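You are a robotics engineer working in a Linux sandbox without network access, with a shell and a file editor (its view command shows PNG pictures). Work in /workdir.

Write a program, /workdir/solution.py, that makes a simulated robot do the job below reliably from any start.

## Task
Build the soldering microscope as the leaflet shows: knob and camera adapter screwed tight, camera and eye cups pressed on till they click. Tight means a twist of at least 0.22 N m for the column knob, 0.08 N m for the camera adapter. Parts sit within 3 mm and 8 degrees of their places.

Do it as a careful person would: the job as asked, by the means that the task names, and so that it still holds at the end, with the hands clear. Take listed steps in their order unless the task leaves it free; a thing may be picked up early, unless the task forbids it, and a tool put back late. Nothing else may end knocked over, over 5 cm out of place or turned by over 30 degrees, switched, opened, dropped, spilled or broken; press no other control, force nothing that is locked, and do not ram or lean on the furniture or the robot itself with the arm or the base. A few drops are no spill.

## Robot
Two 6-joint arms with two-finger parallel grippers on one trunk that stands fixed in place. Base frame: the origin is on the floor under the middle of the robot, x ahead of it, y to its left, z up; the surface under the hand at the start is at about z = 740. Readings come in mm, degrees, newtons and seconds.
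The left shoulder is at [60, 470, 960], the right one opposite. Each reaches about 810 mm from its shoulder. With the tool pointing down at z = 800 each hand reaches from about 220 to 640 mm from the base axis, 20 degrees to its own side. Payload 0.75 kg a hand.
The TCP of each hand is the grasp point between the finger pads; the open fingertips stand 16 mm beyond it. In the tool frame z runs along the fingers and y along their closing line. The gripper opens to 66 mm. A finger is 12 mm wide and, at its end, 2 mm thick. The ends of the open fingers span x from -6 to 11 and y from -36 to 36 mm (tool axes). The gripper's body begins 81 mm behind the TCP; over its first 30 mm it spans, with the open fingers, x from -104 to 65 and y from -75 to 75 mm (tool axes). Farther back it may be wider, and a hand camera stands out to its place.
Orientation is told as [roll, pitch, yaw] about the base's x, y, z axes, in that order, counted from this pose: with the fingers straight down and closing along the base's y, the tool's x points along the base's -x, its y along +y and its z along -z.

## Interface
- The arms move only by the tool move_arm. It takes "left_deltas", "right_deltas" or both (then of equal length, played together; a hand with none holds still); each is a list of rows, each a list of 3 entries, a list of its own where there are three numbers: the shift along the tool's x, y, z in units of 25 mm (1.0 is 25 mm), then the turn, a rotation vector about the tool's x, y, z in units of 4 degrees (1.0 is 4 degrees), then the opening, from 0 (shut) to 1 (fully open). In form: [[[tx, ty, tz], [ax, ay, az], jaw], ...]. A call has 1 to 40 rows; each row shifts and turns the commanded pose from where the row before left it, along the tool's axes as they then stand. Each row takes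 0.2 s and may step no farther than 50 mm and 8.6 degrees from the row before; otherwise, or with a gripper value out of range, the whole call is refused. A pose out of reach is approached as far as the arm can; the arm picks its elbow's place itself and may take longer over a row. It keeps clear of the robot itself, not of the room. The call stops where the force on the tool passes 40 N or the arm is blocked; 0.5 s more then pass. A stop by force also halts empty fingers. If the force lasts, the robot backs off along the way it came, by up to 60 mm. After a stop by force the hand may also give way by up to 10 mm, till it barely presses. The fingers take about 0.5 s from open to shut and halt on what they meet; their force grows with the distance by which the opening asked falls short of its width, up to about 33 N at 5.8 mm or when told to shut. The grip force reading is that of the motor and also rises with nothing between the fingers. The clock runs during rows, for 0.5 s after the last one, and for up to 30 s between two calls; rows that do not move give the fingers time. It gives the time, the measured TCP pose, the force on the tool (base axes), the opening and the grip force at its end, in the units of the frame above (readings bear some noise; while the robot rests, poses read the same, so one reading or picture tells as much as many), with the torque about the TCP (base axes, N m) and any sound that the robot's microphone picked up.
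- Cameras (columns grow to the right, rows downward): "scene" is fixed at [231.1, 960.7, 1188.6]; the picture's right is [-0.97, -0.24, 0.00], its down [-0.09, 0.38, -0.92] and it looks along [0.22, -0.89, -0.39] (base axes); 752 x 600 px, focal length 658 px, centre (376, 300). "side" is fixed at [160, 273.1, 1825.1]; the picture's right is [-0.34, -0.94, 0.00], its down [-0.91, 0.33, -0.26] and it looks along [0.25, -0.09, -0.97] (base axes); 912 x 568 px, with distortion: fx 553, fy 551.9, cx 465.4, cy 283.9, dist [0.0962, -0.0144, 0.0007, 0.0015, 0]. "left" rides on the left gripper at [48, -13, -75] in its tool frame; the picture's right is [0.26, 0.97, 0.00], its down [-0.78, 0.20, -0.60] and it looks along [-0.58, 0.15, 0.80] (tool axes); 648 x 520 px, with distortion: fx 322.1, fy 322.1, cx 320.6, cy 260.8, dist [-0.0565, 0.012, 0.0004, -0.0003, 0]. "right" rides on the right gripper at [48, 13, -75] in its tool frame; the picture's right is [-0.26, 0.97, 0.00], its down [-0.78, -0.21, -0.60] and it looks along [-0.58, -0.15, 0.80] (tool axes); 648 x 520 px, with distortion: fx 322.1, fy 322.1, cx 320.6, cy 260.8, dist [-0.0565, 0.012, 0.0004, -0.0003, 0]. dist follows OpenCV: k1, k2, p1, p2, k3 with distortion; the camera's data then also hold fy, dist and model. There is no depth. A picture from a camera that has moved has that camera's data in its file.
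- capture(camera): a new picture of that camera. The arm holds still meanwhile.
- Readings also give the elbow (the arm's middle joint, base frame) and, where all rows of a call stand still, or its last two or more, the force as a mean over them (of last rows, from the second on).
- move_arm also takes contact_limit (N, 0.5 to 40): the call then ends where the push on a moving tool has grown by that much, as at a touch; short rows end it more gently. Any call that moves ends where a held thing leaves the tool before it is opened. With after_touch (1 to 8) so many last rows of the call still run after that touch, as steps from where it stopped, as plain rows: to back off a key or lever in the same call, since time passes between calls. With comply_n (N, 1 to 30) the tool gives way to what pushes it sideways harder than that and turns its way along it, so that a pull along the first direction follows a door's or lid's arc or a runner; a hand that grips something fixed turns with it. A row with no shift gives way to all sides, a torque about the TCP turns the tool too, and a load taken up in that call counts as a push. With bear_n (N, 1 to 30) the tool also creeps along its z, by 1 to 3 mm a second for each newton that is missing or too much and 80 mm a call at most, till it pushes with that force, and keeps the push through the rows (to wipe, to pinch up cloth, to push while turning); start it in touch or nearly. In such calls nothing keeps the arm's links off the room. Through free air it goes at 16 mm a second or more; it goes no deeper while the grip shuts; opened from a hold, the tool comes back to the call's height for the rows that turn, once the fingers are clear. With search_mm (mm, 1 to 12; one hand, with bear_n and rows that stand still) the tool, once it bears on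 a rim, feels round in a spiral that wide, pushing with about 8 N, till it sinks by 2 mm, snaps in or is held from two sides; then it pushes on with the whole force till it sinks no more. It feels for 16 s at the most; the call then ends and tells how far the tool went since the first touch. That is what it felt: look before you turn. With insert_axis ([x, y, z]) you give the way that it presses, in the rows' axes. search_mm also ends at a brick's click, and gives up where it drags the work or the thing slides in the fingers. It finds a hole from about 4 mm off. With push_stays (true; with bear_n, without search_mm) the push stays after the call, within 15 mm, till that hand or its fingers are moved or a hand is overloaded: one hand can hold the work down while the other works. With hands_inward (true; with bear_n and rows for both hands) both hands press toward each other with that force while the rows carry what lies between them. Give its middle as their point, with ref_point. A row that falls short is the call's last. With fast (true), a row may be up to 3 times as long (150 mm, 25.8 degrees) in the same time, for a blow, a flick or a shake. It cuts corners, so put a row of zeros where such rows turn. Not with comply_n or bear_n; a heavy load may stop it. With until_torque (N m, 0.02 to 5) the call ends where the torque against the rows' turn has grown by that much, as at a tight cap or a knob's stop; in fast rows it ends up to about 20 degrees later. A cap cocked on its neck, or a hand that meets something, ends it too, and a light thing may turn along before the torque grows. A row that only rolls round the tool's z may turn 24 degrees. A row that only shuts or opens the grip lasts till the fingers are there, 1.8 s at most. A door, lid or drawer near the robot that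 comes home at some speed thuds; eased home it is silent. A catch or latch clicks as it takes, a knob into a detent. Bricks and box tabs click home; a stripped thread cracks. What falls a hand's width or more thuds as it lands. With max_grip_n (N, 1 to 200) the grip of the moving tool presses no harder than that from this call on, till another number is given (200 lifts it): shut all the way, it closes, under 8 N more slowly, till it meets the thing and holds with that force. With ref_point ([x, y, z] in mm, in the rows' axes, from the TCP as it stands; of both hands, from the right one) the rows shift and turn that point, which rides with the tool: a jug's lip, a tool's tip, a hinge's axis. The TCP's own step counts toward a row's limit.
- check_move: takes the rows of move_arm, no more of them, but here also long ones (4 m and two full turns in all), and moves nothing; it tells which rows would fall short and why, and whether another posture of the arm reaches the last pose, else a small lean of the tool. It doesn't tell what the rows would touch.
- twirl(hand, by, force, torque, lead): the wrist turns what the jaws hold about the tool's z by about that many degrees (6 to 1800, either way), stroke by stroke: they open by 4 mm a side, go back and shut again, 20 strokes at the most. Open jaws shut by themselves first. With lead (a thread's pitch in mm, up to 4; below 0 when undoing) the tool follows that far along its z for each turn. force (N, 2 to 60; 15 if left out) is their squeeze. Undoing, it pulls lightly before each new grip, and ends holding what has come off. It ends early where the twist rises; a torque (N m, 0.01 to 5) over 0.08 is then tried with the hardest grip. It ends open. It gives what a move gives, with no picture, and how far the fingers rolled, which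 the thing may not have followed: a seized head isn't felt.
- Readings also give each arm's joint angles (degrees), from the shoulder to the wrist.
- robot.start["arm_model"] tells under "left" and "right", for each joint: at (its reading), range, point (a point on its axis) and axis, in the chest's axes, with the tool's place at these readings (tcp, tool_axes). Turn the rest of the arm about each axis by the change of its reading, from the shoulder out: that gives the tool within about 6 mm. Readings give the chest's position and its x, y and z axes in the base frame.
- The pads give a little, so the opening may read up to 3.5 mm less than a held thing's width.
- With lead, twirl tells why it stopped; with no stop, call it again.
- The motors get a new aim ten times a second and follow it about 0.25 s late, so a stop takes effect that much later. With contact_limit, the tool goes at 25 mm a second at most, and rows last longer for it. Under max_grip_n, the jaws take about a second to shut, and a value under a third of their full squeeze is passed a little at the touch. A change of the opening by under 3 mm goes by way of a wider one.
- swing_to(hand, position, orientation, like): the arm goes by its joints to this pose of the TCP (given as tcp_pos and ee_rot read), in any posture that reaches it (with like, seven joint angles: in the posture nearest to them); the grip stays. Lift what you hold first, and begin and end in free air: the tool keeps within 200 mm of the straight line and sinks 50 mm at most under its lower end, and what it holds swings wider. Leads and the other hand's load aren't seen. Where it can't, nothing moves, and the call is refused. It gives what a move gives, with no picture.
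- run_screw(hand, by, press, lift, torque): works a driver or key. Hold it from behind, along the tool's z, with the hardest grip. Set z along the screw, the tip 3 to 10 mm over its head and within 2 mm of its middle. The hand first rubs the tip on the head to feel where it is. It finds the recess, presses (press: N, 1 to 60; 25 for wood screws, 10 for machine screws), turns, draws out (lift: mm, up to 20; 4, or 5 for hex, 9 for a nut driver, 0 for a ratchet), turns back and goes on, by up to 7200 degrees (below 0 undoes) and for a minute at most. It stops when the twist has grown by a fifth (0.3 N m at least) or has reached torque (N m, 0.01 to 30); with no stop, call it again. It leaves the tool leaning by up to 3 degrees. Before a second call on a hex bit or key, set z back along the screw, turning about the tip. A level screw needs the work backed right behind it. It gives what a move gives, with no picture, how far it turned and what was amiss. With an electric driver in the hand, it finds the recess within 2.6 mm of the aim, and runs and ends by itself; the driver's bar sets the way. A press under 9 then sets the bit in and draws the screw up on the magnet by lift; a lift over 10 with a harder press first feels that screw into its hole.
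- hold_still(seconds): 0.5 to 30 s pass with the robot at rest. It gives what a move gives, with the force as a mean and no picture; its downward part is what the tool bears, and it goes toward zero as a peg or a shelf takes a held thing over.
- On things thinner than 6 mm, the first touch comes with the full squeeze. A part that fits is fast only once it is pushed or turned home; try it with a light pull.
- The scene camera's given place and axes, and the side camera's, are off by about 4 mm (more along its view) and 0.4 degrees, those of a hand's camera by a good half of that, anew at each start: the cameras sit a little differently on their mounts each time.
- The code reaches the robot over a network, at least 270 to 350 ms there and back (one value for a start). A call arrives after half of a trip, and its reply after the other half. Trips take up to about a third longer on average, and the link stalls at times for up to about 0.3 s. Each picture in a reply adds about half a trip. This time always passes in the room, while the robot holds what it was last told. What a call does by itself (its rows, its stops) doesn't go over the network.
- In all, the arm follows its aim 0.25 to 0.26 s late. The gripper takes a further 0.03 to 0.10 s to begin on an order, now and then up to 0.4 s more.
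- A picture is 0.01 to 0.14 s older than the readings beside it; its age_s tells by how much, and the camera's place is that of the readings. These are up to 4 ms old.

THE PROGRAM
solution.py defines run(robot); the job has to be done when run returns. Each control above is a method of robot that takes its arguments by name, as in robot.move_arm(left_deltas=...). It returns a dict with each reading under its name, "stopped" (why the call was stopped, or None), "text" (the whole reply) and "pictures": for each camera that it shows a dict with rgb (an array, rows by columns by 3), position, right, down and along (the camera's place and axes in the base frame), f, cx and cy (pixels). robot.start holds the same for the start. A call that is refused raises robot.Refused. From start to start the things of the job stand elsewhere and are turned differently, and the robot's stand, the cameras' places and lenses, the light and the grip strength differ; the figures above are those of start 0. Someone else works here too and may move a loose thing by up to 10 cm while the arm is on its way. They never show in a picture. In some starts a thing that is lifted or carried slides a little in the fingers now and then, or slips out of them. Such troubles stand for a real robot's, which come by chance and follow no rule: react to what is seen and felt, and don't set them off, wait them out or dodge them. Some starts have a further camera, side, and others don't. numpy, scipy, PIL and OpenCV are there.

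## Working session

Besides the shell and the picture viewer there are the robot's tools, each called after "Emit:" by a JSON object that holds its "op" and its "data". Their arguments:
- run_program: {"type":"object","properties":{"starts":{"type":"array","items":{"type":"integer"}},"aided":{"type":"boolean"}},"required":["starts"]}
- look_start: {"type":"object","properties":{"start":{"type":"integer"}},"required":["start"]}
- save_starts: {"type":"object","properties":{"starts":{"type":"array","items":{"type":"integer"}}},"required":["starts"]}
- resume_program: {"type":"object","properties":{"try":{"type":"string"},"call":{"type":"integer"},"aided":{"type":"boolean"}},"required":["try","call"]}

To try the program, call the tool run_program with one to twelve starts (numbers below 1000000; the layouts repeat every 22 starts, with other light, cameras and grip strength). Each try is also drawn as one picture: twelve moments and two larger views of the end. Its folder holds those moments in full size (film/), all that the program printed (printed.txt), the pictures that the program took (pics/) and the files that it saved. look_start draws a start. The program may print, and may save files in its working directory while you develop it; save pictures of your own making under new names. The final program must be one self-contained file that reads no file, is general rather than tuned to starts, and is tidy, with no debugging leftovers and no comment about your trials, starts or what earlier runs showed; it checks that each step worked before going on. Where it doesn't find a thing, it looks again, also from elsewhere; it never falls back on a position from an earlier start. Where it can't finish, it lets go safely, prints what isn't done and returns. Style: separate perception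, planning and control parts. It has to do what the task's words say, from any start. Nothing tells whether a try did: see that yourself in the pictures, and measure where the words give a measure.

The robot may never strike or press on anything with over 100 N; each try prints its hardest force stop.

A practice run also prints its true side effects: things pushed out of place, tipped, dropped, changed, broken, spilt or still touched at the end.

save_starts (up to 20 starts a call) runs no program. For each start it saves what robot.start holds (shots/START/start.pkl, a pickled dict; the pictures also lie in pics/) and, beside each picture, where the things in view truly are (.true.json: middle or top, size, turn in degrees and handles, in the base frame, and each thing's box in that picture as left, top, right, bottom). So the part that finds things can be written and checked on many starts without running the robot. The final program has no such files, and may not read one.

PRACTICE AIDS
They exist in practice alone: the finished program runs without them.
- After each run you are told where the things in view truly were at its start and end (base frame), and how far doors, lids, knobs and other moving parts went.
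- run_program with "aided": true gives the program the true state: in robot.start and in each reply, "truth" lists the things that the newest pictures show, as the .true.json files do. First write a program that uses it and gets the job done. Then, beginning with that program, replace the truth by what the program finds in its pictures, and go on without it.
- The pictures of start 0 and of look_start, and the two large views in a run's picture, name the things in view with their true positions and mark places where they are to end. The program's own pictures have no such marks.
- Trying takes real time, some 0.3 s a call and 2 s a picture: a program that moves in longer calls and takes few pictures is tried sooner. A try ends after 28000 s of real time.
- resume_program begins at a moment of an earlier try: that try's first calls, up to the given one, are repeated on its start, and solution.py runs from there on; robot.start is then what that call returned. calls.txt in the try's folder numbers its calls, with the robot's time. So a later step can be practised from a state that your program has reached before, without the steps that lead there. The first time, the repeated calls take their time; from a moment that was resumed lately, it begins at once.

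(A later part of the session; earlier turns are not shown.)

```bash
cd /workdir; cat src/c_vision.py
```

```text
# ======================================================================================
# Perception: pictures, edges and pose fitting
# ======================================================================================


def sample(image, uv):
    """Bilinear values of an image at pixel places of any shape."""
    flat = np.asarray(uv, np.float32).reshape(-1, 2)
    padded = np.concatenate([flat, np.zeros((-len(flat) % 256, 2), np.float32)]).reshape(-1, 256, 2)
    values = cv2.remap(image, padded, None, cv2.INTER_LINEAR, borderMode=cv2.BORDER_REPLICATE)
    return values.reshape(-1, *image.shape[2:])[:len(flat)].reshape(uv.shape[:-1] + image.shape[2:]).astype(np.float32)


class View:
    """A picture with its lens, its camera's pose and the convex bodies that block its sight."""

    def __init__(self, picture):
        self.image = np.ascontiguousarray(picture["rgb"], np.uint8)
        self.focal = np.array([picture["f"], picture.get("fy") or picture["f"]], float)
        self.centre = np.array([picture["cx"], picture["cy"]], float)
        self.dist = np.array(picture["dist"] if picture.get("dist") is not None else np.zeros(5), float)
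        u, _, vt = np.linalg.svd(np.array([picture["right"], picture["down"], picture["along"]], float).T)
        self.pose = pose(picture["position"], u @ vt)
        self.size = np.array(self.image.shape[1::-1])
        self.cov = spread(4.0, 0.4)
        self.blockers = []
        self.gain = np.ones(3)

    @property
    def eye(self):
        return self.pose[:3, 3]

    def nudge(self, twist):
        self.pose = nudged(self.pose, twist)

    def project(self, points):
        p = (np.asarray(points, float) - self.eye) @ self.pose[:3, :3]
        flat = np.clip(p[..., :2] / np.maximum(p[..., 2:], 1.0), -2, 2)
        x, y = flat[..., 0], flat[..., 1]
        k1, k2, p1, p2 = self.dist[:4]
        r2 = x * x + y * y
        grow = 1 + k1 * np.minimum(r2, 2.5) + k2 * np.minimum(r2, 2.5) ** 2
        uv = np.stack([x * grow + 2 * p1 * x * y + p2 * (r2 + 2 * x * x),
                       y * grow + p1 * (r2 + 2 * y * y) + 2 * p2 * x * y], -1) * self.focal + self.centre
        return np.where(p[..., 2:] > 10, uv, -1e4)

    def rays(self, uv):
        lens = np.array([[self.focal[0], 0, self.centre[0]], [0, self.focal[1], self.centre[1]], [0, 0, 1]])
        flat = cv2.undistortPoints(np.asarray(uv, float).reshape(-1, 1, 2), lens, self.dist).reshape(-1, 2)
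        return unit(np.c_[flat, np.ones(len(flat))]) @ self.pose[:3, :3].T

    def on_level(self, uv, z):
        rays = self.rays(uv)
        return self.eye + rays * ((z - self.eye[2]) / np.minimum(rays[:, 2:], -1e-3))

    def inside(self, uv, margin=4):
        return ((uv > margin) & (uv < self.size - 1 - margin)).all(-1)

    def pixel_size(self, point):
        """Millimetres that a pixel spans at a point."""
        return max(float((point - self.eye) @ self.pose[:3, 2]), 20.0) / self.focal[0]

    def blocked_depth(self, rays):
        """Depth at which each ray enters one of the blocking bodies, given as planes in the camera's frame."""
        depth, rays = np.full(len(rays), np.inf), (rays @ self.pose[:3, :3]).T.astype(np.float32)
        for planes in self.blockers:
            slope = planes[:, :3].astype(np.float32) @ rays + np.float32(1e-9)
            t = -planes[:, 3:].astype(np.float32) / slope
            enter, leave = (t * (slope < 0)).max(0), np.where(slope > 0, t, np.float32(1e9)).min(0)
            depth = np.where((enter < leave) & (enter > 0), np.minimum(depth, enter), depth)
        return depth

    def shade(self, scene, rays):
        """Expected depth, piece, normal and colour along rays; mirrors and the unknown are NaN."""
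        depth, piece, normal = scene.cast(self.eye, rays)
        on_top = np.einsum("ni,ni->n", normal, scene.frames[piece, :3, 2]) > 0.9
        colour = np.where(on_top[:, None], scene.tops[piece], scene.sides[piece])
        colour = colour * (0.64 + 0.36 * np.clip(normal[:, 2:], -0.5, 1)) * self.gain
        colour[piece < 0] = np.nan
        return depth, piece, normal, colour


class Edges:
    """Points on the visible edges of a solid in a view, with the contrast expected across them."""

    def __init__(self, view, solid, others, step=4.0, limit=260):
        sizes = np.linalg.norm(solid.frames[:, :3, 3] - view.eye, axis=1) / view.focal[0]
        piece, place, tangent = solid.outline(view.eye, np.maximum(step * sizes, 1.0))
        points = solid.points_at(piece, place)
        uv = view.project(points)
        keep = np.nonzero(view.inside(uv))[0]
        piece, place, points, uv = piece[keep], place[keep], points[keep], uv[keep]
        contour = ~solid.is_box[piece] & (tangent[keep, 2] == 1)
        tangent = np.einsum("nij,nj->ni", solid.frames[piece, :3, :3], tangent[keep])
        sight = points - view.eye
        depth = np.linalg.norm(sight, axis=1)
        across = np.cross(unit(sight), tangent)
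        clear = np.linalg.norm(across, axis=1) > 0.2
        across = unit(across)
        pixel = (depth / view.focal[0])[:, None]
        behind = pose(0.8 * unit(solid.frames[:, :3, 3].mean(0) - view.eye))
        scene = Solid.union([solid, Solid.union(others).placed(behind)])
        rays = unit(np.concatenate([sight + across * pixel * k for k in (-0.1, 0.1, -1.6, 1.6)]))
        hit, which, normal, colour = (a.reshape(4, len(points), *a.shape[1:]) for a in view.shade(scene, rays))
        own = (which[:2] >= 0) & (which[:2] < len(solid)) & (hit[:2] < depth + 4 * np.sqrt(pixel[:, 0]))
        jump = np.abs(np.minimum(hit[0], 1e5) - np.minimum(hit[1], 1e5)) > 1.5
        crease = np.einsum("ni,ni->n", normal[0], normal[1]) < 0.8
        painted = np.nan_to_num(np.abs(colour[0] - colour[1]).sum(1)) > 30
        painted |= np.isnan(colour[0, :, 0]) != np.isnan(colour[1, :, 0])
        in_sight = (hit[:2] > depth - 1.2) | (contour & (which[:2] == piece))
        clear &= own.any(0) & in_sight.all(0) & (jump | crease | painted)
        clear &= hit[2:].min(0) > depth - 25
        for k in (-3.0, 3.0):
            clear &= view.blocked_depth(unit(sight + across * pixel * k)) > depth + 1.0
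        contrast = colour[3] - colour[2]
        clear &= ~(np.linalg.norm(contrast, axis=1) < 7)
        keep = np.nonzero(clear)[0]
        keep = keep[np.unique(np.round(uv[keep] / 1.5), axis=0, return_index=True)[1]]
        keep = np.sort(keep)[np.linspace(0, len(keep) - 1, min(limit, len(keep))).astype(int)]
        self.piece, self.place = piece[keep], place[keep]
        self.set_points(view, points[keep], tangent[keep], across[keep], np.nan_to_num(contrast[keep]))

    def set_points(self, view, points, tangent, across, contrast):
        self.points, self.uv, self.contrast = points, view.project(points), contrast
        self.sure = np.linalg.norm(contrast, axis=1) > 55
        self.normal = unit(view.project(points + 0.2 * tangent) - self.uv)[:, ::-1] * [1, -1]
        self.normal *= np.sign((self.normal * (view.project(points + 0.2 * across) - self.uv)).sum(1))[:, None]

    def __len__(self):
        return len(self.points)

    def response(self, gradient):
        """How well gradients (points, places, colour) answer to the expected contrast."""
        length = np.linalg.norm(gradient, axis=2)
        along = np.einsum("npc,nc->np", gradient, unit(self.contrast))
        return np.where(self.sure[:, None], np.maximum(1.5 * along - 0.5 * length, 0), 0.8 * length)

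    def match(self, view, reach):
        """Offset (pixels) along each normal of the best edge in reach, its weight, and its brighter side."""
        steps = np.arange(-math.ceil(reach) - 2, math.ceil(reach) + 2.1, 0.5)
        line = self.uv[:, None] + self.normal[:, None] * steps[:, None]
        run = (self.normal[:, ::-1] * [1, -1])[:, None]
        profile = sum(sample(view.image, line + k * run) for k in (-1, 0, 1)) / 3
        gradient = profile[:, 3:] - profile[:, :-3]
        steps = (steps[3:] + steps[:-3]) / 2
        response = self.response(gradient)
        middle = response[:, 1:-1]
        peak = (middle >= response[:, :-2]) & (middle > response[:, 2:])
        strength = middle / (middle + 14.0)
        score = peak * strength ** 2 * np.exp(-0.5 * (steps[1:-1] / reach) ** 2)
        rows, best = np.arange(len(self)), score.argmax(1)
        before, top, after = (response[rows, best + k] for k in range(3))
        offset = steps[best + 1] + 0.25 * (before - after) / np.minimum(before - 2 * top + after, -1e-6)
        weight = np.where((score[rows, best] > 0) & (top > 5), strength[rows, best], 0.0)
        return offset, weight, np.sign(gradient[rows, best + 1].sum(1))

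    def best_shift(self, view, reach, rolls=(0.0,)):
        """Score, shift of the picture (pixels) and roll about the edges' middle that match best."""
        step = max(1.0, reach / 14)
        image = cv2.GaussianBlur(view.image, (0, 0), 0.6 * step)
        axis = np.arange(-reach, reach + 0.1, step)
        shifts = np.stack(np.meshgrid(axis, axis), -1).reshape(-1, 2)
        middle, best = self.uv.mean(0), (-1.0, shifts[0], 0.0)
        for roll in rolls:
            turn = rot_z(roll)[:2, :2]
            places = ((self.uv - middle) @ turn.T + middle)[:, None] + shifts
            across = (self.normal @ turn.T * step)[:, None]
            response = self.response(sample(image, places + across) - sample(image, places - across))
            score = (response / (response + 35.0) * view.inside(places, 1)).mean(0)
            score *= 1 - 0.12 * (shifts ** 2).sum(1) / reach ** 2
            best = max(best, (score.max(), shifts[score.argmax()], roll), key=lambda entry: entry[0])
        return best

    def gradient(self, view):
        """Change of each point's place across its edge (pixels) with its place in space."""
        moved = view.project(self.points[:, None] + 0.05 * np.eye(3))
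        return np.einsum("nkc,nc->nk", moved - self.uv[:, None], self.normal) / 0.05


def twist_rows(gradient, points, origin):
    """Change of the edges' places with a twist about origin."""
    return np.c_[gradient, np.radians(np.cross(points - origin, gradient))]


class JoinedEdges(Edges):
    """An even choice of points from several sets of edges."""

    def __init__(self, sets, limit=220):
        total = sum(len(edges) for edges in sets)
        keep = np.linspace(0, total - 1, min(limit, total)).astype(int)
        for name in ("points", "uv", "normal", "contrast", "sure"):
            setattr(self, name, np.concatenate([getattr(edges, name) for edges in sets])[keep])


class FingerEdges(Edges):
    """The straight contours of the hand's own fingers, for a view whose pose is in the tool frame."""

    def __init__(self, view, opening):
        lines = ((TIP_FRONT, TIP_BACK, np.linspace(0.2, 0.8, 8)), (TIP_BACK, BACK_EDGE, np.linspace(0.04, 1, 30)),
                 (TIP_FRONT, FRONT_EDGE, np.linspace(0.05, 0.9, 24)))
        points = both_fingers(np.concatenate([a + np.outer(run, b - a) for a, b, run in lines]), opening)
        tangent = both_fingers(np.concatenate([np.tile(unit(b - a), (len(run), 1)) for a, b, run in lines]), 0)
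        inside = both_fingers(np.tile([4.0, 2.0, 5.0], (len(points) // 2, 1)), opening)
        self.set_points(view, points, tangent, unit(points - inside), np.full(points.shape, 100.0))


def robust_step(rows, offsets, weights, scales, information, pull):
    """Least squares that discounts far offsets, with a prior given as information and its pull."""
    step = np.zeros(len(pull))
    for share in (1.0, 0.7, 0.5):
        weighted = rows * (weights / (1 + ((offsets - rows @ step) / (share * scales)) ** 2) ** 2)[:, None]
        total = information + rows.T @ weighted
        step = np.linalg.solve(total, pull + weighted.T @ offsets)
    return step, total


def fit_mount(hand, sights):
    """Pose of a hand's camera in the tool frame, from (view, opening) pairs that show its fingers."""
    mount, information = nominal_mount(hand), np.linalg.inv(spread(2.5, 0.25))
    for reach in (0, 12, 8, 5, 3, 2, 2):
        blocks = []
        for view, opening in sights:
            kept, view.pose = view.pose, mount
            edges = FingerEdges(view, opening)
            if reach:
                offset, weight, _ = edges.match(view, reach)
            else:
                offset, weight = edges.normal @ edges.best_shift(view, 26)[1], 0.01
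            rows = -twist_rows(edges.gradient(view), edges.points, view.eye)
            blocks.append((rows, offset, weight * view.inside(edges.uv)))
            view.pose = kept
        pull = information @ twist_between(mount, nominal_mount(hand))
        rows, offsets, weights = (np.concatenate(column) for column in zip(*blocks))
        mount = nudged(mount, robust_step(rows, offsets, weights, reach or 60, information, pull)[0])
    return mount


class Fit:
    """Adjusts cameras and uncertain things till the things' edges lie on those of the pictures.

    A carried thing rides with the first view's camera.
    """

    def __init__(self, views, things, world, carried=None):
        self.views, self.things, self.world, self.carried = views, things, world, carried
        self.movers = [m for m in list(views) + list(things) if m.cov is not None]
        count = 6 * len(self.movers)
        self.prior, self.moved = np.eye(count + len(views)) / 0.2 ** 2, np.zeros(count + len(views))
        for mover in self.movers:
            self.prior[self.slot(mover), self.slot(mover)] = np.linalg.inv(mover.cov)
        self.cov = np.linalg.inv(self.prior)
        self.tallies = []

    def slot(self, mover):
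        index = 6 * self.movers.index(mover)
        return slice(index, index + 6)

    def cov_of(self, mover):
        return self.cov[self.slot(mover), self.slot(mover)]

    def sightings(self):
        """For each thing in each view: its edges and their change with the unknowns."""
        found = []
        for thing in self.things:
            solid, others = thing.solid, self.world.solids(without=[thing])
            for view in self.views:
                if view.inside(view.project(apply(thing.pose, thing.kind.skin[::5]))).any():
                    edges = Edges(view, solid, others)
                    if len(edges) > 8:
                        gradient, rows = edges.gradient(view), np.zeros((len(edges), len(self.moved)))
                        if view.cov is not None:
                            rows[:, self.slot(view)] = -twist_rows(gradient, edges.points, view.eye)
                        if thing is self.carried:
                            rows[:, self.slot(self.views[0])] += twist_rows(gradient, edges.points, self.views[0].eye)
                        if thing.cov is not None:
                            rows[:, self.slot(thing)] = twist_rows(gradient, edges.points, thing.middle)
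                        found.append((view, thing, edges, rows))
        return found

    def doubt(self, rows):
        """How far (pixels) edges may lie from where they are expected."""
        return 3.5 * math.sqrt(np.einsum("ni,ij,nj->n", rows, self.cov, rows).mean())

    def solve(self, blocks):
        rows, offsets, weights, scales = (np.concatenate([np.broadcast_to(b[k], b[0].shape[:1 + (k == 0)]) for b in blocks])
                                          for k in range(4))
        step, information = robust_step(rows, offsets, weights, scales, self.prior, -self.prior @ self.moved)
        self.cov = np.linalg.inv(information)
        self.moved[:6 * len(self.movers)] += step[:6 * len(self.movers)]
        for mover in reversed(self.movers):
            before = mover.pose
            mover.nudge(step[self.slot(mover)])
            if self.carried is not None and mover is self.views[0]:
                self.carried.pose = mover.pose @ inverse(before) @ self.carried.pose
        return step

    def shift_roughly(self, groups):
        """Moves each group of sightings of one view as a whole to where it matches best."""
        blocks = []
        for group in groups:
            view, rows = group[0][0], np.concatenate([entry[3] for entry in group])
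            reach = min(self.doubt(rows), 60.0)
            if reach > 4:
                rolls = np.arange(-6, 6.1, 2) if reach > 25 and group[0][1].cov is None else (0.0,)
                chosen = JoinedEdges([entry[2] for entry in group])
                _, shift, roll = chosen.best_shift(view, reach, rolls)
                edges = JoinedEdges([entry[2] for entry in group], len(rows))
                motion = (edges.uv - chosen.uv.mean(0)) @ (rot_z(roll)[:2, :2].T - np.eye(2)) + shift
                blocks.append((rows, (edges.normal * motion).sum(1), 4 / len(rows) / max(1.5, reach / 12) ** 2, 1e3))
        if blocks:
            self.solve(blocks)
        return bool(blocks)

    def run(self, rough=True):
        found = self.sightings()
        if rough:
            groups = [[s for s in found if s[0] is view and s[1].cov is None] for view in self.views]
            if self.shift_roughly([group for group in groups if group]):
                found = self.sightings()
            if self.shift_roughly([[s] for s in found if s[1].cov is not None]):
                found = self.sightings()
        reaches = {(view, thing): min(self.doubt(rows) + 1, 12.0) for view, thing, _, rows in found}
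        for round_ in range(7):
            if not found:
                break
            blocks = []
            for view, thing, edges, rows in found:
                reach = max(reaches.get((view, thing), 2.0) * 0.65 ** round_, 2.0)
                offset, weight, brighter = edges.match(view, reach)
                rows[:, 6 * len(self.movers) + self.views.index(view)] = -brighter
                noise = math.hypot(0.5, 0.12 / view.pixel_size(thing.middle))
                blocks.append((rows, offset, weight * min(1.0, 70 / len(edges)) / noise ** 2, reach))
            step = self.solve(blocks)
            change = max(np.abs(block[0] @ step).mean() for block in blocks)
            if round_ == 6 or (round_ > 0 and change < 0.35 and max(block[3] for block in blocks) < 3):
                self.judge(found, blocks, step)
                break
            found = self.sightings()
        return self

    def judge(self, found, blocks, step):
        for (view, thing, _, _), (rows, offset, weight, _) in zip(found, blocks):
            close = np.abs(offset - rows @ step) < max(1.0, 0.45 / view.pixel_size(thing.middle))
            self.tallies.append((view, thing, (close & (weight > 0)).sum(), len(offset)))

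    def tally(self, things, views=None):
        """How many edge points of some things were found in some views, and how many were expected."""
        counts = [entry[2:] for entry in self.tallies if entry[1] in things and entry[0] in (views or self.views)]
        return np.sum(counts + [(0, 0)], 0)

    def support(self, thing, views=None):
        """The share of a thing's edge points that were found."""
        found, expected = self.tally([thing], views)
        return found / max(expected, 1)

    def misses(self, thing, views=None, share=0.35):
        """Whether a thing should show well in the views, but does not."""
        found, expected = self.tally([thing], views)
        return expected > 25 and found < share * expected


def best_place(thing, places, cov, views, world):
    """Fits a thing from each of some poses and leaves it at the best; returns the support that it has there."""
    kept, trials = [(view, view.pose) for view in views], []
    for place in places:
        thing.pose, thing.cov = place, cov
        found, expected = Fit(views, [thing], world).run().tally([thing])
        trials.append((found / (expected + 10), thing.pose))
        for view, where in kept:
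            view.pose = where
    support, thing.pose = max(trials, key=lambda trial: trial[0])
    return support


class Hold:
    """A thing between the fingers: its pose in the tool frame as last seen, and as it came to rest there."""

    FIRM, SLIPPED = spread((0.9, 0.4, 0.9), (0.8, 1.5, 0.8)), spread((4, 0.6, 4), (2.5, 5, 2.5))

    def __init__(self, thing, place, contact):
        self.thing, self.place, self.rest, self.contact = thing, place, place, contact

    def ready(self, tool):
        """Readies the thing for a fit in which it has not slipped."""
        self.thing.pose = tool @ self.rest
        self.thing.cov = moved_cov(self.FIRM, tool @ pose(self.contact), self.thing.middle)

    def has_slipped(self, fit, mount):
        """Whether a slide, or a turn about the closing line, explains the views of a fit clearly better."""
        thing, views = self.thing, fit.views
        kept = [(mover, mover.pose, mover.cov) for mover in (thing, *views)]
        found, expected = fit.tally([thing])
        least_support = best = found / (expected + 4) + 0.1
        tool = views[0].pose @ inverse(mount)
        grip = tool @ pose(self.contact)
        for pivot in (0, 9, -9, 18, -18, 28, -28, 40, -40):
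            if best > (0.88 if pivot == 0 else 0.72):
                break
            for view, where, _ in kept[1:]:
                view.pose, view.cov = where, fit.cov_of(view)
            thing.pose = turned_about(tool @ self.place, grip[:3, 3], rot_vec(pivot * grip[:3, 1]))
            thing.cov = moved_cov(self.SLIPPED, grip, thing.middle)
            found, expected = Fit(views, [thing], fit.world, thing).run().tally([thing])
            if found / (expected + 4) > max(best, 0.55):
                best, self.rest = found / (expected + 4), mount @ inverse(views[0].pose) @ thing.pose
        for mover, where, cov in kept:
            mover.pose, mover.cov = where, cov
        if best > least_support:
            note("SLIP", f"{least_support - 0.1:.2f} {best:.2f}", twist_between(self.place @ pose(thing.kind.middle), self.rest @ pose(thing.kind.middle)))
        return best > least_support

    def take_in(self, fit, mount):
        if fit.support(self.thing) > 0.4:
            self.place = mount @ inverse(fit.views[0].pose) @ self.thing.pose


class Calibration:
    """Running estimate of how an arm's true tool pose differs from the one that its motors read.

    The unknowns: shift and tilt of the arm's foot, an offset for each joint, the sag of four joints under
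    the arm's weight, an offset of the tool, and a rest that holds only near the latest picture.
    """

    DEVIATIONS = np.r_[12, 12, 5, 0.15, 0.15, 1.2, 1.2, 1.2, 2.5, 2.5, 2.5, 1, 1, 0.7, 0.7, [0.3] * 3, [0.15] * 3,
                       [0.5] * 3, [0.12] * 3]
    SHIFT, TILT, OFFSET, SAG, TOOL, REST = (slice(a, b) for a, b in ((0, 3), (3, 5), (5, 11), (11, 15), (15, 21), (21, 27)))

    def __init__(self, hand):
        self.hand, self.mount, self.is_mounted = hand, nominal_mount(hand), False
        self.value, self.cov = np.zeros(len(self.DEVIATIONS)), np.diag(self.DEVIATIONS ** 2)
        self.latest = pose()

    def loads(self, q):
        """Gravity's torque on the joints that sag, each as a share of its greatest."""
        T, points, axes = chain(self.hand, q)
        hand, elbow = T[..., :3, :] @ (-10, 0, -115, 1), points[..., 2, :]
        fore = (elbow + points[..., 3, :]) / 2
        levers = np.stack([(hand + fore + elbow) / 3, (hand + fore) / 2, hand, hand], -2) - points[..., 1:5, :]
        return (axes[..., 1:5, 1] * levers[..., 0] - axes[..., 1:5, 0] * levers[..., 1]) / [480, 270, 85, 85]

    def nearness(self, T):
        gap = twist_between(self.latest, T)
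        return math.exp(-(norm(gap[:3]) / 200) ** 2 - (norm(gap[3:]) / 30) ** 2)

    def foot(self):
        root = shoulder(self.hand)
        return shifted(turned_about(pose(), root, rot_vec(np.r_[self.value[self.TILT], 0])), self.value[self.SHIFT])

    def true_joints(self, q):
        q = q + self.value[self.OFFSET]
        q[..., 1:5] += self.value[self.SAG] * self.loads(q)
        return q

    def tool(self, q):
        """True tool pose at the joint readings q."""
        T = self.foot() @ forward(self.hand, self.true_joints(q)) @ nudged(pose(), self.value[self.TOOL])
        return nudged(T, self.value[self.REST] * self.nearness(T))

    def joints(self, T):
        """Joint readings at which the tool truly has the pose T; None if it is out of reach."""
        T = nudged(T, -self.value[self.REST] * self.nearness(T))
        q = joints_for(self.hand, inverse(self.foot()) @ T @ inverse(nudged(pose(), self.value[self.TOOL])))
        if np.isnan(q).any():
            return None
        q[1:5] -= self.value[self.SAG] * self.loads(q)
        return q - self.value[self.OFFSET]

    def rough_joints(self, poses):
        """The same for many poses, to a degree or so; NaN where they are out of reach."""
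        return joints_for(self.hand, inverse(self.foot()) @ poses) - self.value[self.OFFSET]

    def bodies(self, postures):
        """True tool poses, to a millimetre or so, and points on the arm's links, for many postures."""
        tools, joints, axes = chain(self.hand, self.true_joints(postures))
        return self.foot() @ tools, link_skin(joints + self.value[self.SHIFT], axes)

    def place(self, view, q):
        """Gives a picture taken at q its camera's expected pose, and returns how that depends on the unknowns."""
        share, rest = self.nearness(self.tool(q)), self.REST
        self.latest = self.tool(q)
        self.value[rest] *= share
        self.cov[rest] *= share
        self.cov[:, rest] *= share
        self.cov[rest, rest] += np.diag(self.DEVIATIONS[rest] ** 2) * (1.01 - share ** 2)
        T = self.tool(q)
        view.pose = T @ self.mount
        _, points, axes = chain(self.hand, self.true_joints(q))

        def shifts(directions):
            return np.c_[directions, 0 * directions]

        def turns(directions, through):
            return np.c_[np.radians(np.cross(directions, view.eye - through)), directions]

        joints, own, base = turns(axes, points), T[:3, :3].T, np.eye(3)
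        change = np.r_[shifts(base), turns(base[:2], points[0]), joints, joints[1:5] * self.loads(q)[:, None],
                       shifts(own), turns(own, T[:3, 3]), shifts(base), turns(base, T[:3, 3])].T
        view.cov = change @ self.cov @ change.T
        return change

    def learn(self, change, twist, prior, posterior):
        """Takes in that a fit moved the camera by a twist and narrowed its covariance."""
        gain = self.cov @ change.T @ np.linalg.inv(prior)
        self.value += gain @ twist
        self.cov -= gain @ (prior - posterior) @ gain.T
```

```bash
cd /workdir; cat src/e_paths.py src/g_control.py
```

```text
# ======================================================================================
# Planning: reach, clearance, routes and places to look from
# ======================================================================================

SAFE_LOW = np.array([-170.0, -60.0, 32.0, -165.0, 12.0, -165.0])
SAFE_HIGH = np.array([170.0, 67.0, 150.0, 165.0, 120.0, 165.0])
PARKED = np.array([-22.0, -8.0, 84.0, 0.0, 92.0, 0.0])
TRAVEL_GAP = 24.0
JOINT_REACH = np.array([9.0, 9.0, 7.0, 2.5, 3.5, 2.0])


class Setback(Exception):
    """A step went wrong in a way that another attempt may mend."""


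def aimed(hand, point, lean, swing_=0.0, roll=0.0):
    """Tool axes that lean away from the shoulder by `lean`, swung about the vertical and rolled."""
    away = point - shoulder(hand)
    return rot_z(math.degrees(math.atan2(away[1], away[0])) + swing_) @ rot_y(-lean) @ TOOL_DOWN @ rot_z(roll)


def awkwardness(q):
    """Cost of postures near the arm's limits or near a stretched elbow or wrist; infinite beyond them."""
    room = np.minimum(q - SAFE_LOW, SAFE_HIGH - q)
    cost = (np.maximum(1 - room / [20, 6, 25, 70, 22, 60], 0) ** 2) @ [1, 1, 2, 1, 2, 1]
    return np.where((room > 0).all(-1), cost, np.inf)


def least(measure, poses, points, margins=1.0):
    """For each pose, the least distance that `measure` gives for some points carried by it, in shares of margins."""
    count = max(1, 30000 // len(points))
    return np.concatenate([np.zeros(0)] + [(measure(carried(poses[first:first + count], points)) / margins).min(1)
                                           for first in range(0, len(poses), count)])


def between(start, end):
    """Postures some millimetres apart on the joints' straight way, both ends included."""
    return np.linspace(start, end, 3 + int(norm((end - start) * JOINT_REACH) / 7))


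class Space:
    """The room as one arm meets it, with its fingers at some opening and perhaps a load (points, tool frame)."""

    MARKS = np.array([(0, 0, 16.0), (0, 75, -100), (0, -75, -100), (-100, 0, -110)])

    def __init__(self, calibration, field, opening=FULL_OPENING, load=None):
        self.calibration, self.hand, self.field = calibration, calibration.hand, field
        self.skin = np.concatenate([both_fingers(FINGER_SKIN[::2], opening), BODY_SKIN, WRIST_SKIN] + ([] if load is None else [load]))

    def reach(self, T):
        """Joint readings for a tool pose, or None where the arm cannot take it with room to spare."""
        q = self.calibration.joints(T)
        return q if q is not None and (q > SAFE_LOW).all() and (q < SAFE_HIGH).all() else None

    def gaps(self, postures):
        """Least distance of the arm, the hand and its load from the obstacles in each posture, and where the hand is."""
        tools, links = self.calibration.bodies(np.asarray(postures))
        gaps = np.minimum(least(self.field.coarse, tools, self.skin), self.field.coarse(links).min(1))
        return gaps, carried(tools, self.MARKS)

    def gap(self, q):
        return self.gaps([q])[0][0]

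    def exits(self, q):
        """Postures that withdraw the hand from where it is, without turning it."""
        T = self.calibration.tool(q)
        inward = unit((shoulder(self.hand) - T[:3, 3]) * [1, 1, 0])
        ways = [UP, -T[:3, 2], UP - T[:3, 2]] + [rot_z(turn) @ inward + rise * UP for turn in (0, 80, -80) for rise in (0.15, 1)]
        postures = self.calibration.rough_joints(np.array([T] + [shifted(T, far * unit(way)) for way in ways for far in (35, 80, 150, 250)]))
        return q + (postures[1:] - postures[0])[np.abs(postures[1:] - postures[0]).max(1) < 75]

    def route(self, start, goal):
        """Close postures from start to goal that keep the best clearance to be had, and their gaps; None if there are none."""
        ends = np.array([start, goal])
        raised = [(a[0], lift, bend, *b[3:]) for a, b, lift, bend in itertools.product(ends, ends, (-15, 8, 28), (65, 95))]
        vias = np.concatenate([self.exits(start), self.exits(goal), raised])
        nodes = np.r_[ends, vias[(vias > JOINT_LOW + 2).all(1) & (vias < JOINT_HIGH - 2).all(1) & (vias[:, 4] > 8) & (vias[:, 2] > 25)]]
        own, marks = self.gaps(ends)

        @functools.cache
        def along(a, b):
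            gaps, places = self.gaps(between(nodes[a], nodes[b]))
            return gaps, np.linalg.norm(places[:, None] - marks, axis=-1).mean(-1)

        for wanted, slope in ((TRAVEL_GAP, 0.16), (15.0, 0.06), (9.0, 0.0)):
            def is_free(a, b):
                gaps, away = along(min(a, b), max(a, b))
                return (gaps >= np.minimum((own - 3 + slope * away).min(1), wanted)).all()

            lengths = np.linalg.norm((nodes[:, None] - nodes) * JOINT_REACH, axis=-1) + 60
            for _ in range(250):
                before, path = dijkstra(lengths, indices=0, return_predecessors=True)[1], [1]
                while path[0] > 0:
                    path.insert(0, before[path[0]])
                if path[0] < 0:
                    break
                legs = list(zip(path, path[1:]))
                blocked = [leg for leg in legs if not is_free(*leg)]
                if not blocked:
                    postures = np.concatenate([between(nodes[a], nodes[b]) for a, b in legs])
                    return postures, self.gaps(postures)[0]
                lengths[tuple(np.transpose(blocked))] = 0
                lengths[:, [node for node in path[1:-1] if not is_free(node, node)]] = 0
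        return None

    def lookouts(self, point, distances, direction, near, obstacles=None):
        """Free postures, not far from `near`, whose camera sees a point clear of the fingers along some direction.

        If obstacles are given, none of them may hide the point but from close to it.
        """
        mount = self.calibration.mount
        sight = mount[:3, :3] @ unit([0, -0.36, 1])
        axes = np.array([aimed(self.hand, point, *angles)
                         for angles in itertools.product(range(-10, 101, 10), (-60, -40, -20, 0, 20, 40, 60), range(-180, 180, 30))])
        tools = np.tile(np.eye(4), (len(distances), len(axes), 1, 1))
        tools[..., :3, :3], tools[..., :3, 3] = axes, [point - axes @ (sight * distance + mount[:3, 3]) for distance in distances]
        postures = self.calibration.rough_joints(tools)
        askew = np.degrees(np.arccos(np.clip(axes @ sight @ unit(direction), -1, 1)))
        costs = askew / 12 + np.nan_to_num(np.abs(postures - near).sum(-1)) / 130 + awkwardness(postures)
        costs += np.subtract(distances, distances[0])[:, None] / 50
        best = np.argsort(costs, axis=None)[:min(600, np.isfinite(costs).sum())]
        for T in tools.reshape(-1, 4, 4)[best[self.gaps(postures.reshape(-1, 6)[best])[0] > TRAVEL_GAP]] if len(best) else ():
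            eye = apply(T, mount[:3, 3])
            sights = unit(point + corners((-8, 8), (-8, 8), (0, 12)) - eye)
            if obstacles is None or (obstacles.cast(eye, sights)[0] > norm(point - eye) - 45).mean() > 0.7:
                yield self.reach(T)
# ======================================================================================
# Control: moving soft arms with friction to where they should be
# ======================================================================================

STILL = ([0.0, 0.0, 0.0], [0.0, 0.0, 0.0])
PLAY = np.array([0.25, 0.6, 0.48, 0.2, 0.14, 0.36])
STIFFNESS = np.array([1.2, 3.0, 3.3, 0.5, 0.45, 0.17])


def eased(length):
    """Shares of a way of `length` full rows at which rows end, with a gentle start and stop."""
    steps = np.array([0.4, 0.8] + [1.0] * max(math.ceil(length - 2.4), 0) + [0.7, 0.35, 0.15])
    return np.cumsum(steps) / steps.sum()


class Arm:
    """One arm with its gripper and camera.

    A joint stays put while its command lies within its play of it, and trails the command by that much while
    it moves. `slack` is the command less the reading; each move is led by the play.
    """

    def __init__(self, robot, hand):
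        self.robot, self.hand = robot, hand
        self.calibration = Calibration(hand)
        self.slack, self.jaw = np.zeros(6), 1.0
        self.hold, self.partner = None, None
        self.read(robot.start)

    def settle_on(self, T):
        """Refines the coarse joint readings so that they give the finer reading of the tool's pose."""
        for _ in range(3):
            now, points, axes = chain(self.hand, self.q)
            change = np.c_[np.radians(np.cross(axes, now[:3, 3] - points)), 3 * axes]
            gap = twist_between(now, T) * [1, 1, 1, 3, 3, 3]
            self.q = self.q + np.linalg.solve(change @ change.T + 0.02 * np.eye(6), change @ gap)

    def read(self, reply):
        roll, pitch, yaw = reply[f"{self.hand}_ee_rot"]
        self.q = np.delete(np.array(reply[f"{self.hand}_joint angles"], float), 2)
        self.settle_on(pose(reply[f"{self.hand}_tcp_pos"], rot_z(yaw) @ rot_y(pitch) @ rot_x(roll) @ TOOL_DOWN))
        self.opening = float(reply[f"{self.hand}_opening"])
        self.force = np.array(reply[f"{self.hand}_wrist_force"], float)
        self.torque = np.array(reply[f"{self.hand}_wrist_torque"], float)
        self.stopped = reply.get("stopped")
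        self.sound = " ".join(line for line in reply.get("text", "").lower().splitlines() if "sound" in line or "hear" in line or "click" in line)
        if self.hold is not None:
            self.held.pose = self.tool @ self.hold.place

    @property
    def held(self):
        return self.hold and self.hold.thing

    @property
    def tool(self):
        return self.calibration.tool(self.q)

    @property
    def solid(self):
        return arm_solid(self.hand, self.q, self.tool, self.opening)

    def picture(self):
        """A new view from the hand's camera, whose pose is still the motors' reading."""
        return View(self.robot.capture(camera=self.hand)["pictures"][self.hand])

    def send(self, commands, rest=2, **options):
        """Plays commanded joint postures as rows, then some rows at rest."""
        rows, command = [], self.q + self.slack
        before = forward(self.hand, command)
        for command in commands:
            after = forward(self.hand, command)
            step = inverse(before) @ after
            turn = vec_of(step[:3, :3]).round(4)
            count = max(1, math.ceil(norm(step[:3, 3]) / 48), math.ceil(norm(turn) / 8.3))
            rows += [((rot_vec(-turn * k / count) @ step[:3, 3] / (25 * count)).tolist(), (turn / (4 * count)).tolist())
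                     for k in range(count)]
            before = after
        rows = [[*row, self.jaw] for row in rows + [STILL] * rest]
        for first in range(0, len(rows), 40):
            reply, resting = self.robot.move_arm(**{f"{self.hand}_deltas": rows[first:first + 40]}, **options), self.partner.q
            self.read(reply)
            self.partner.read(reply)
            self.partner.slack = self.partner.slack + resting - self.partner.q
            if self.stopped:
                break
        self.slack = np.zeros(6) if self.stopped else command - self.q
        if self.held is not None and "left the tool" in (self.stopped or ""):
            raise Setback(f"the {self.held.kind.name} slipped from the fingers")

    def lead(self, postures):
        """For each posture in turn, the slack with which each joint gets there; a joint at rest is eased."""
        slacks, before, slack = [], self.q, self.slack
        for q in postures:
            moving = np.abs(q - before) > 0.004
            slack = np.where(moving, np.sign(q - before) * PLAY, np.clip(slack, -0.6 * PLAY, 0.6 * PLAY))
            slacks.append(slack)
            before = np.where(moving, q, before)
        return np.array(slacks)

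    def follow(self, postures, **options):
        """Moves through joint postures in free air."""
        start, slacks = self.q, self.lead(postures)
        self.send(np.array(postures) + slacks, **options)
        if not self.stopped:
            way = np.sign(slacks[-1]) * (np.abs(slacks[-1]) >= PLAY)
            arrived = (way != 0) & (((self.q - start) * way > 0.04) | (np.abs(postures[-1] - start) > 4))
            self.slack = np.where(arrived, way * PLAY, np.clip(self.slack, -PLAY, PLAY))

    def shift(self, offsets, **options):
        """Moves the command through some offsets from where it is, without turning it."""
        command = forward(self.hand, self.q + self.slack)
        commands = joints_for(self.hand, np.array([shifted(command, offset) for offset in offsets]))
        if np.isnan(commands).any():
            raise Setback(f"the {self.hand} arm cannot reach that far")
        self.send(commands, **options)

    def travel(self, postures, gaps):
        """Moves along a route, the slower the less room there is."""
        tools = forward(self.hand, postures)
        steps = np.array([twist_between(a, b) for a, b in zip(tools, tools[1:])])
        rows = np.max([np.linalg.norm(steps[:, :3], axis=1) / 36, np.linalg.norm(steps[:, 3:], axis=1) / 7,
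                       np.abs(np.diff(postures, axis=0)).max(1) / 8], 0)
        pace = np.clip(gaps[1:] / TRAVEL_GAP, 0.4, 1.0 if self.hold is None else 0.75)
        length = np.r_[0, np.cumsum(rows / pace + 1e-9)]
        places = eased(length[-1]) * length[-1]
        self.follow(np.array([np.interp(places, length, column) for column in postures.T]).T)

    def postures_along(self, poses):
        """Joint readings for true tool poses that lead on from where the tool is."""
        here = self.calibration.joints(self.tool)
        postures = [self.calibration.joints(T) for T in poses]
        if here is None or any(q is None for q in postures):
            raise Setback(f"the {self.hand} arm cannot reach that far")
        return np.array(postures) + (self.q - here if np.abs(self.q - here).max() < 1 else 0)

    def line(self, goal, step):
        """Tool poses on the straight way to a goal, at most `step` mm apart."""
        start = self.tool
        twist = twist_between(start, goal)
        length = max(norm(twist[:3]), 4 * norm(twist[3:])) / step
        shares = eased(length) if length > 2 else np.array([0.45, 0.85, 1.0])
        return [nudged(start, twist * share) for share in shares]

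    def glide(self, goal, step=14.0, **options):
        """Moves the tool straight to a pose through free air."""
        self.follow(self.postures_along(self.line(goal, step)), **options)

    def push(self, postures, force, **options):
        """Follows postures while in touch, with the joints wound up to exert a force at the TCP."""
        T, points, axes = chain(self.hand, self.q)
        windup = np.cross(axes, T[:3, 3] - points) @ force / 1000 / STIFFNESS
        shares = np.minimum(np.arange(1, len(postures) + 1) / min(len(postures), 3), 1)
        self.send(np.array(postures) + self.lead(postures) + np.outer(shares, windup), **options)

    def relax(self):
        """Lets the command come back to where the arm is, so that it presses on nothing."""
        if np.abs(self.slack / PLAY).max() > 0.3:
            self.send([self.q + self.slack * share for share in (0.5, 0.15, 0.0)])

    def set_jaw(self, opening, rest=3, **options):
        self.jaw = float(np.clip(opening / FULL_OPENING, 0, 1))
        self.send([], rest=rest, **options)


class RunUp:
    """A repeatable way to bring an arm to poses along an axis, which learns by how much the arm misses them.

    Each joint comes from the same side every time, and from far enough to take up its play.
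    """

    PROFILE = np.array([(1, 1), (1, 1), (0.85, 0.55), (0.68, 0.15), (0.5, 0), (0.32, 0), (0.16, 0), (0.05, 0), (0, 0)])

    def __init__(self, arm, goal, axis, rise=15.0):
        low, high = arm.postures_along([goal, shifted(goal, rise * axis)])
        T, points, axes = chain(arm.hand, low)
        self.arm, self.way, self.bias = arm, high - low, np.zeros(6)
        self.side = np.sign(self.way + 0.5 * PLAY * np.clip(np.cross(axes, T[:3, 3] - points) @ axis / 100, -1, 1))
        travel = np.maximum(self.side * self.way, 0)
        self.offsets = self.side * (self.PROFILE @ [travel, np.maximum(PLAY - travel, 0)] - PLAY)
        self.offsets[0] += 2 * self.side * PLAY

    def to(self, goal, **options):
        arm = self.arm
        end = arm.postures_along([goal])[0]
        back = float(np.clip((end + self.way - arm.q) @ self.way / (self.way @ self.way), 0, 1))
        lift = [arm.q + self.side * PLAY * lead + self.way * back * share for lead, share in ((0.6, 0.25), (1, 0.65))]
        arm.send(np.r_[lift, end + self.offsets] + self.bias, **options)

    def learn(self, goal, gain, free=None):
        """Takes in how far the arm is from a goal, or only how far it is off the line along `free`."""
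        miss = twist_between(self.arm.tool, goal)
        if free is not None:
            miss = np.r_[miss[:3] - free * (miss[:3] @ free), 0, 0, 0]
        here, there = self.arm.postures_along([self.arm.tool, nudged(self.arm.tool, miss)])
        self.bias += gain * (there - here)
```

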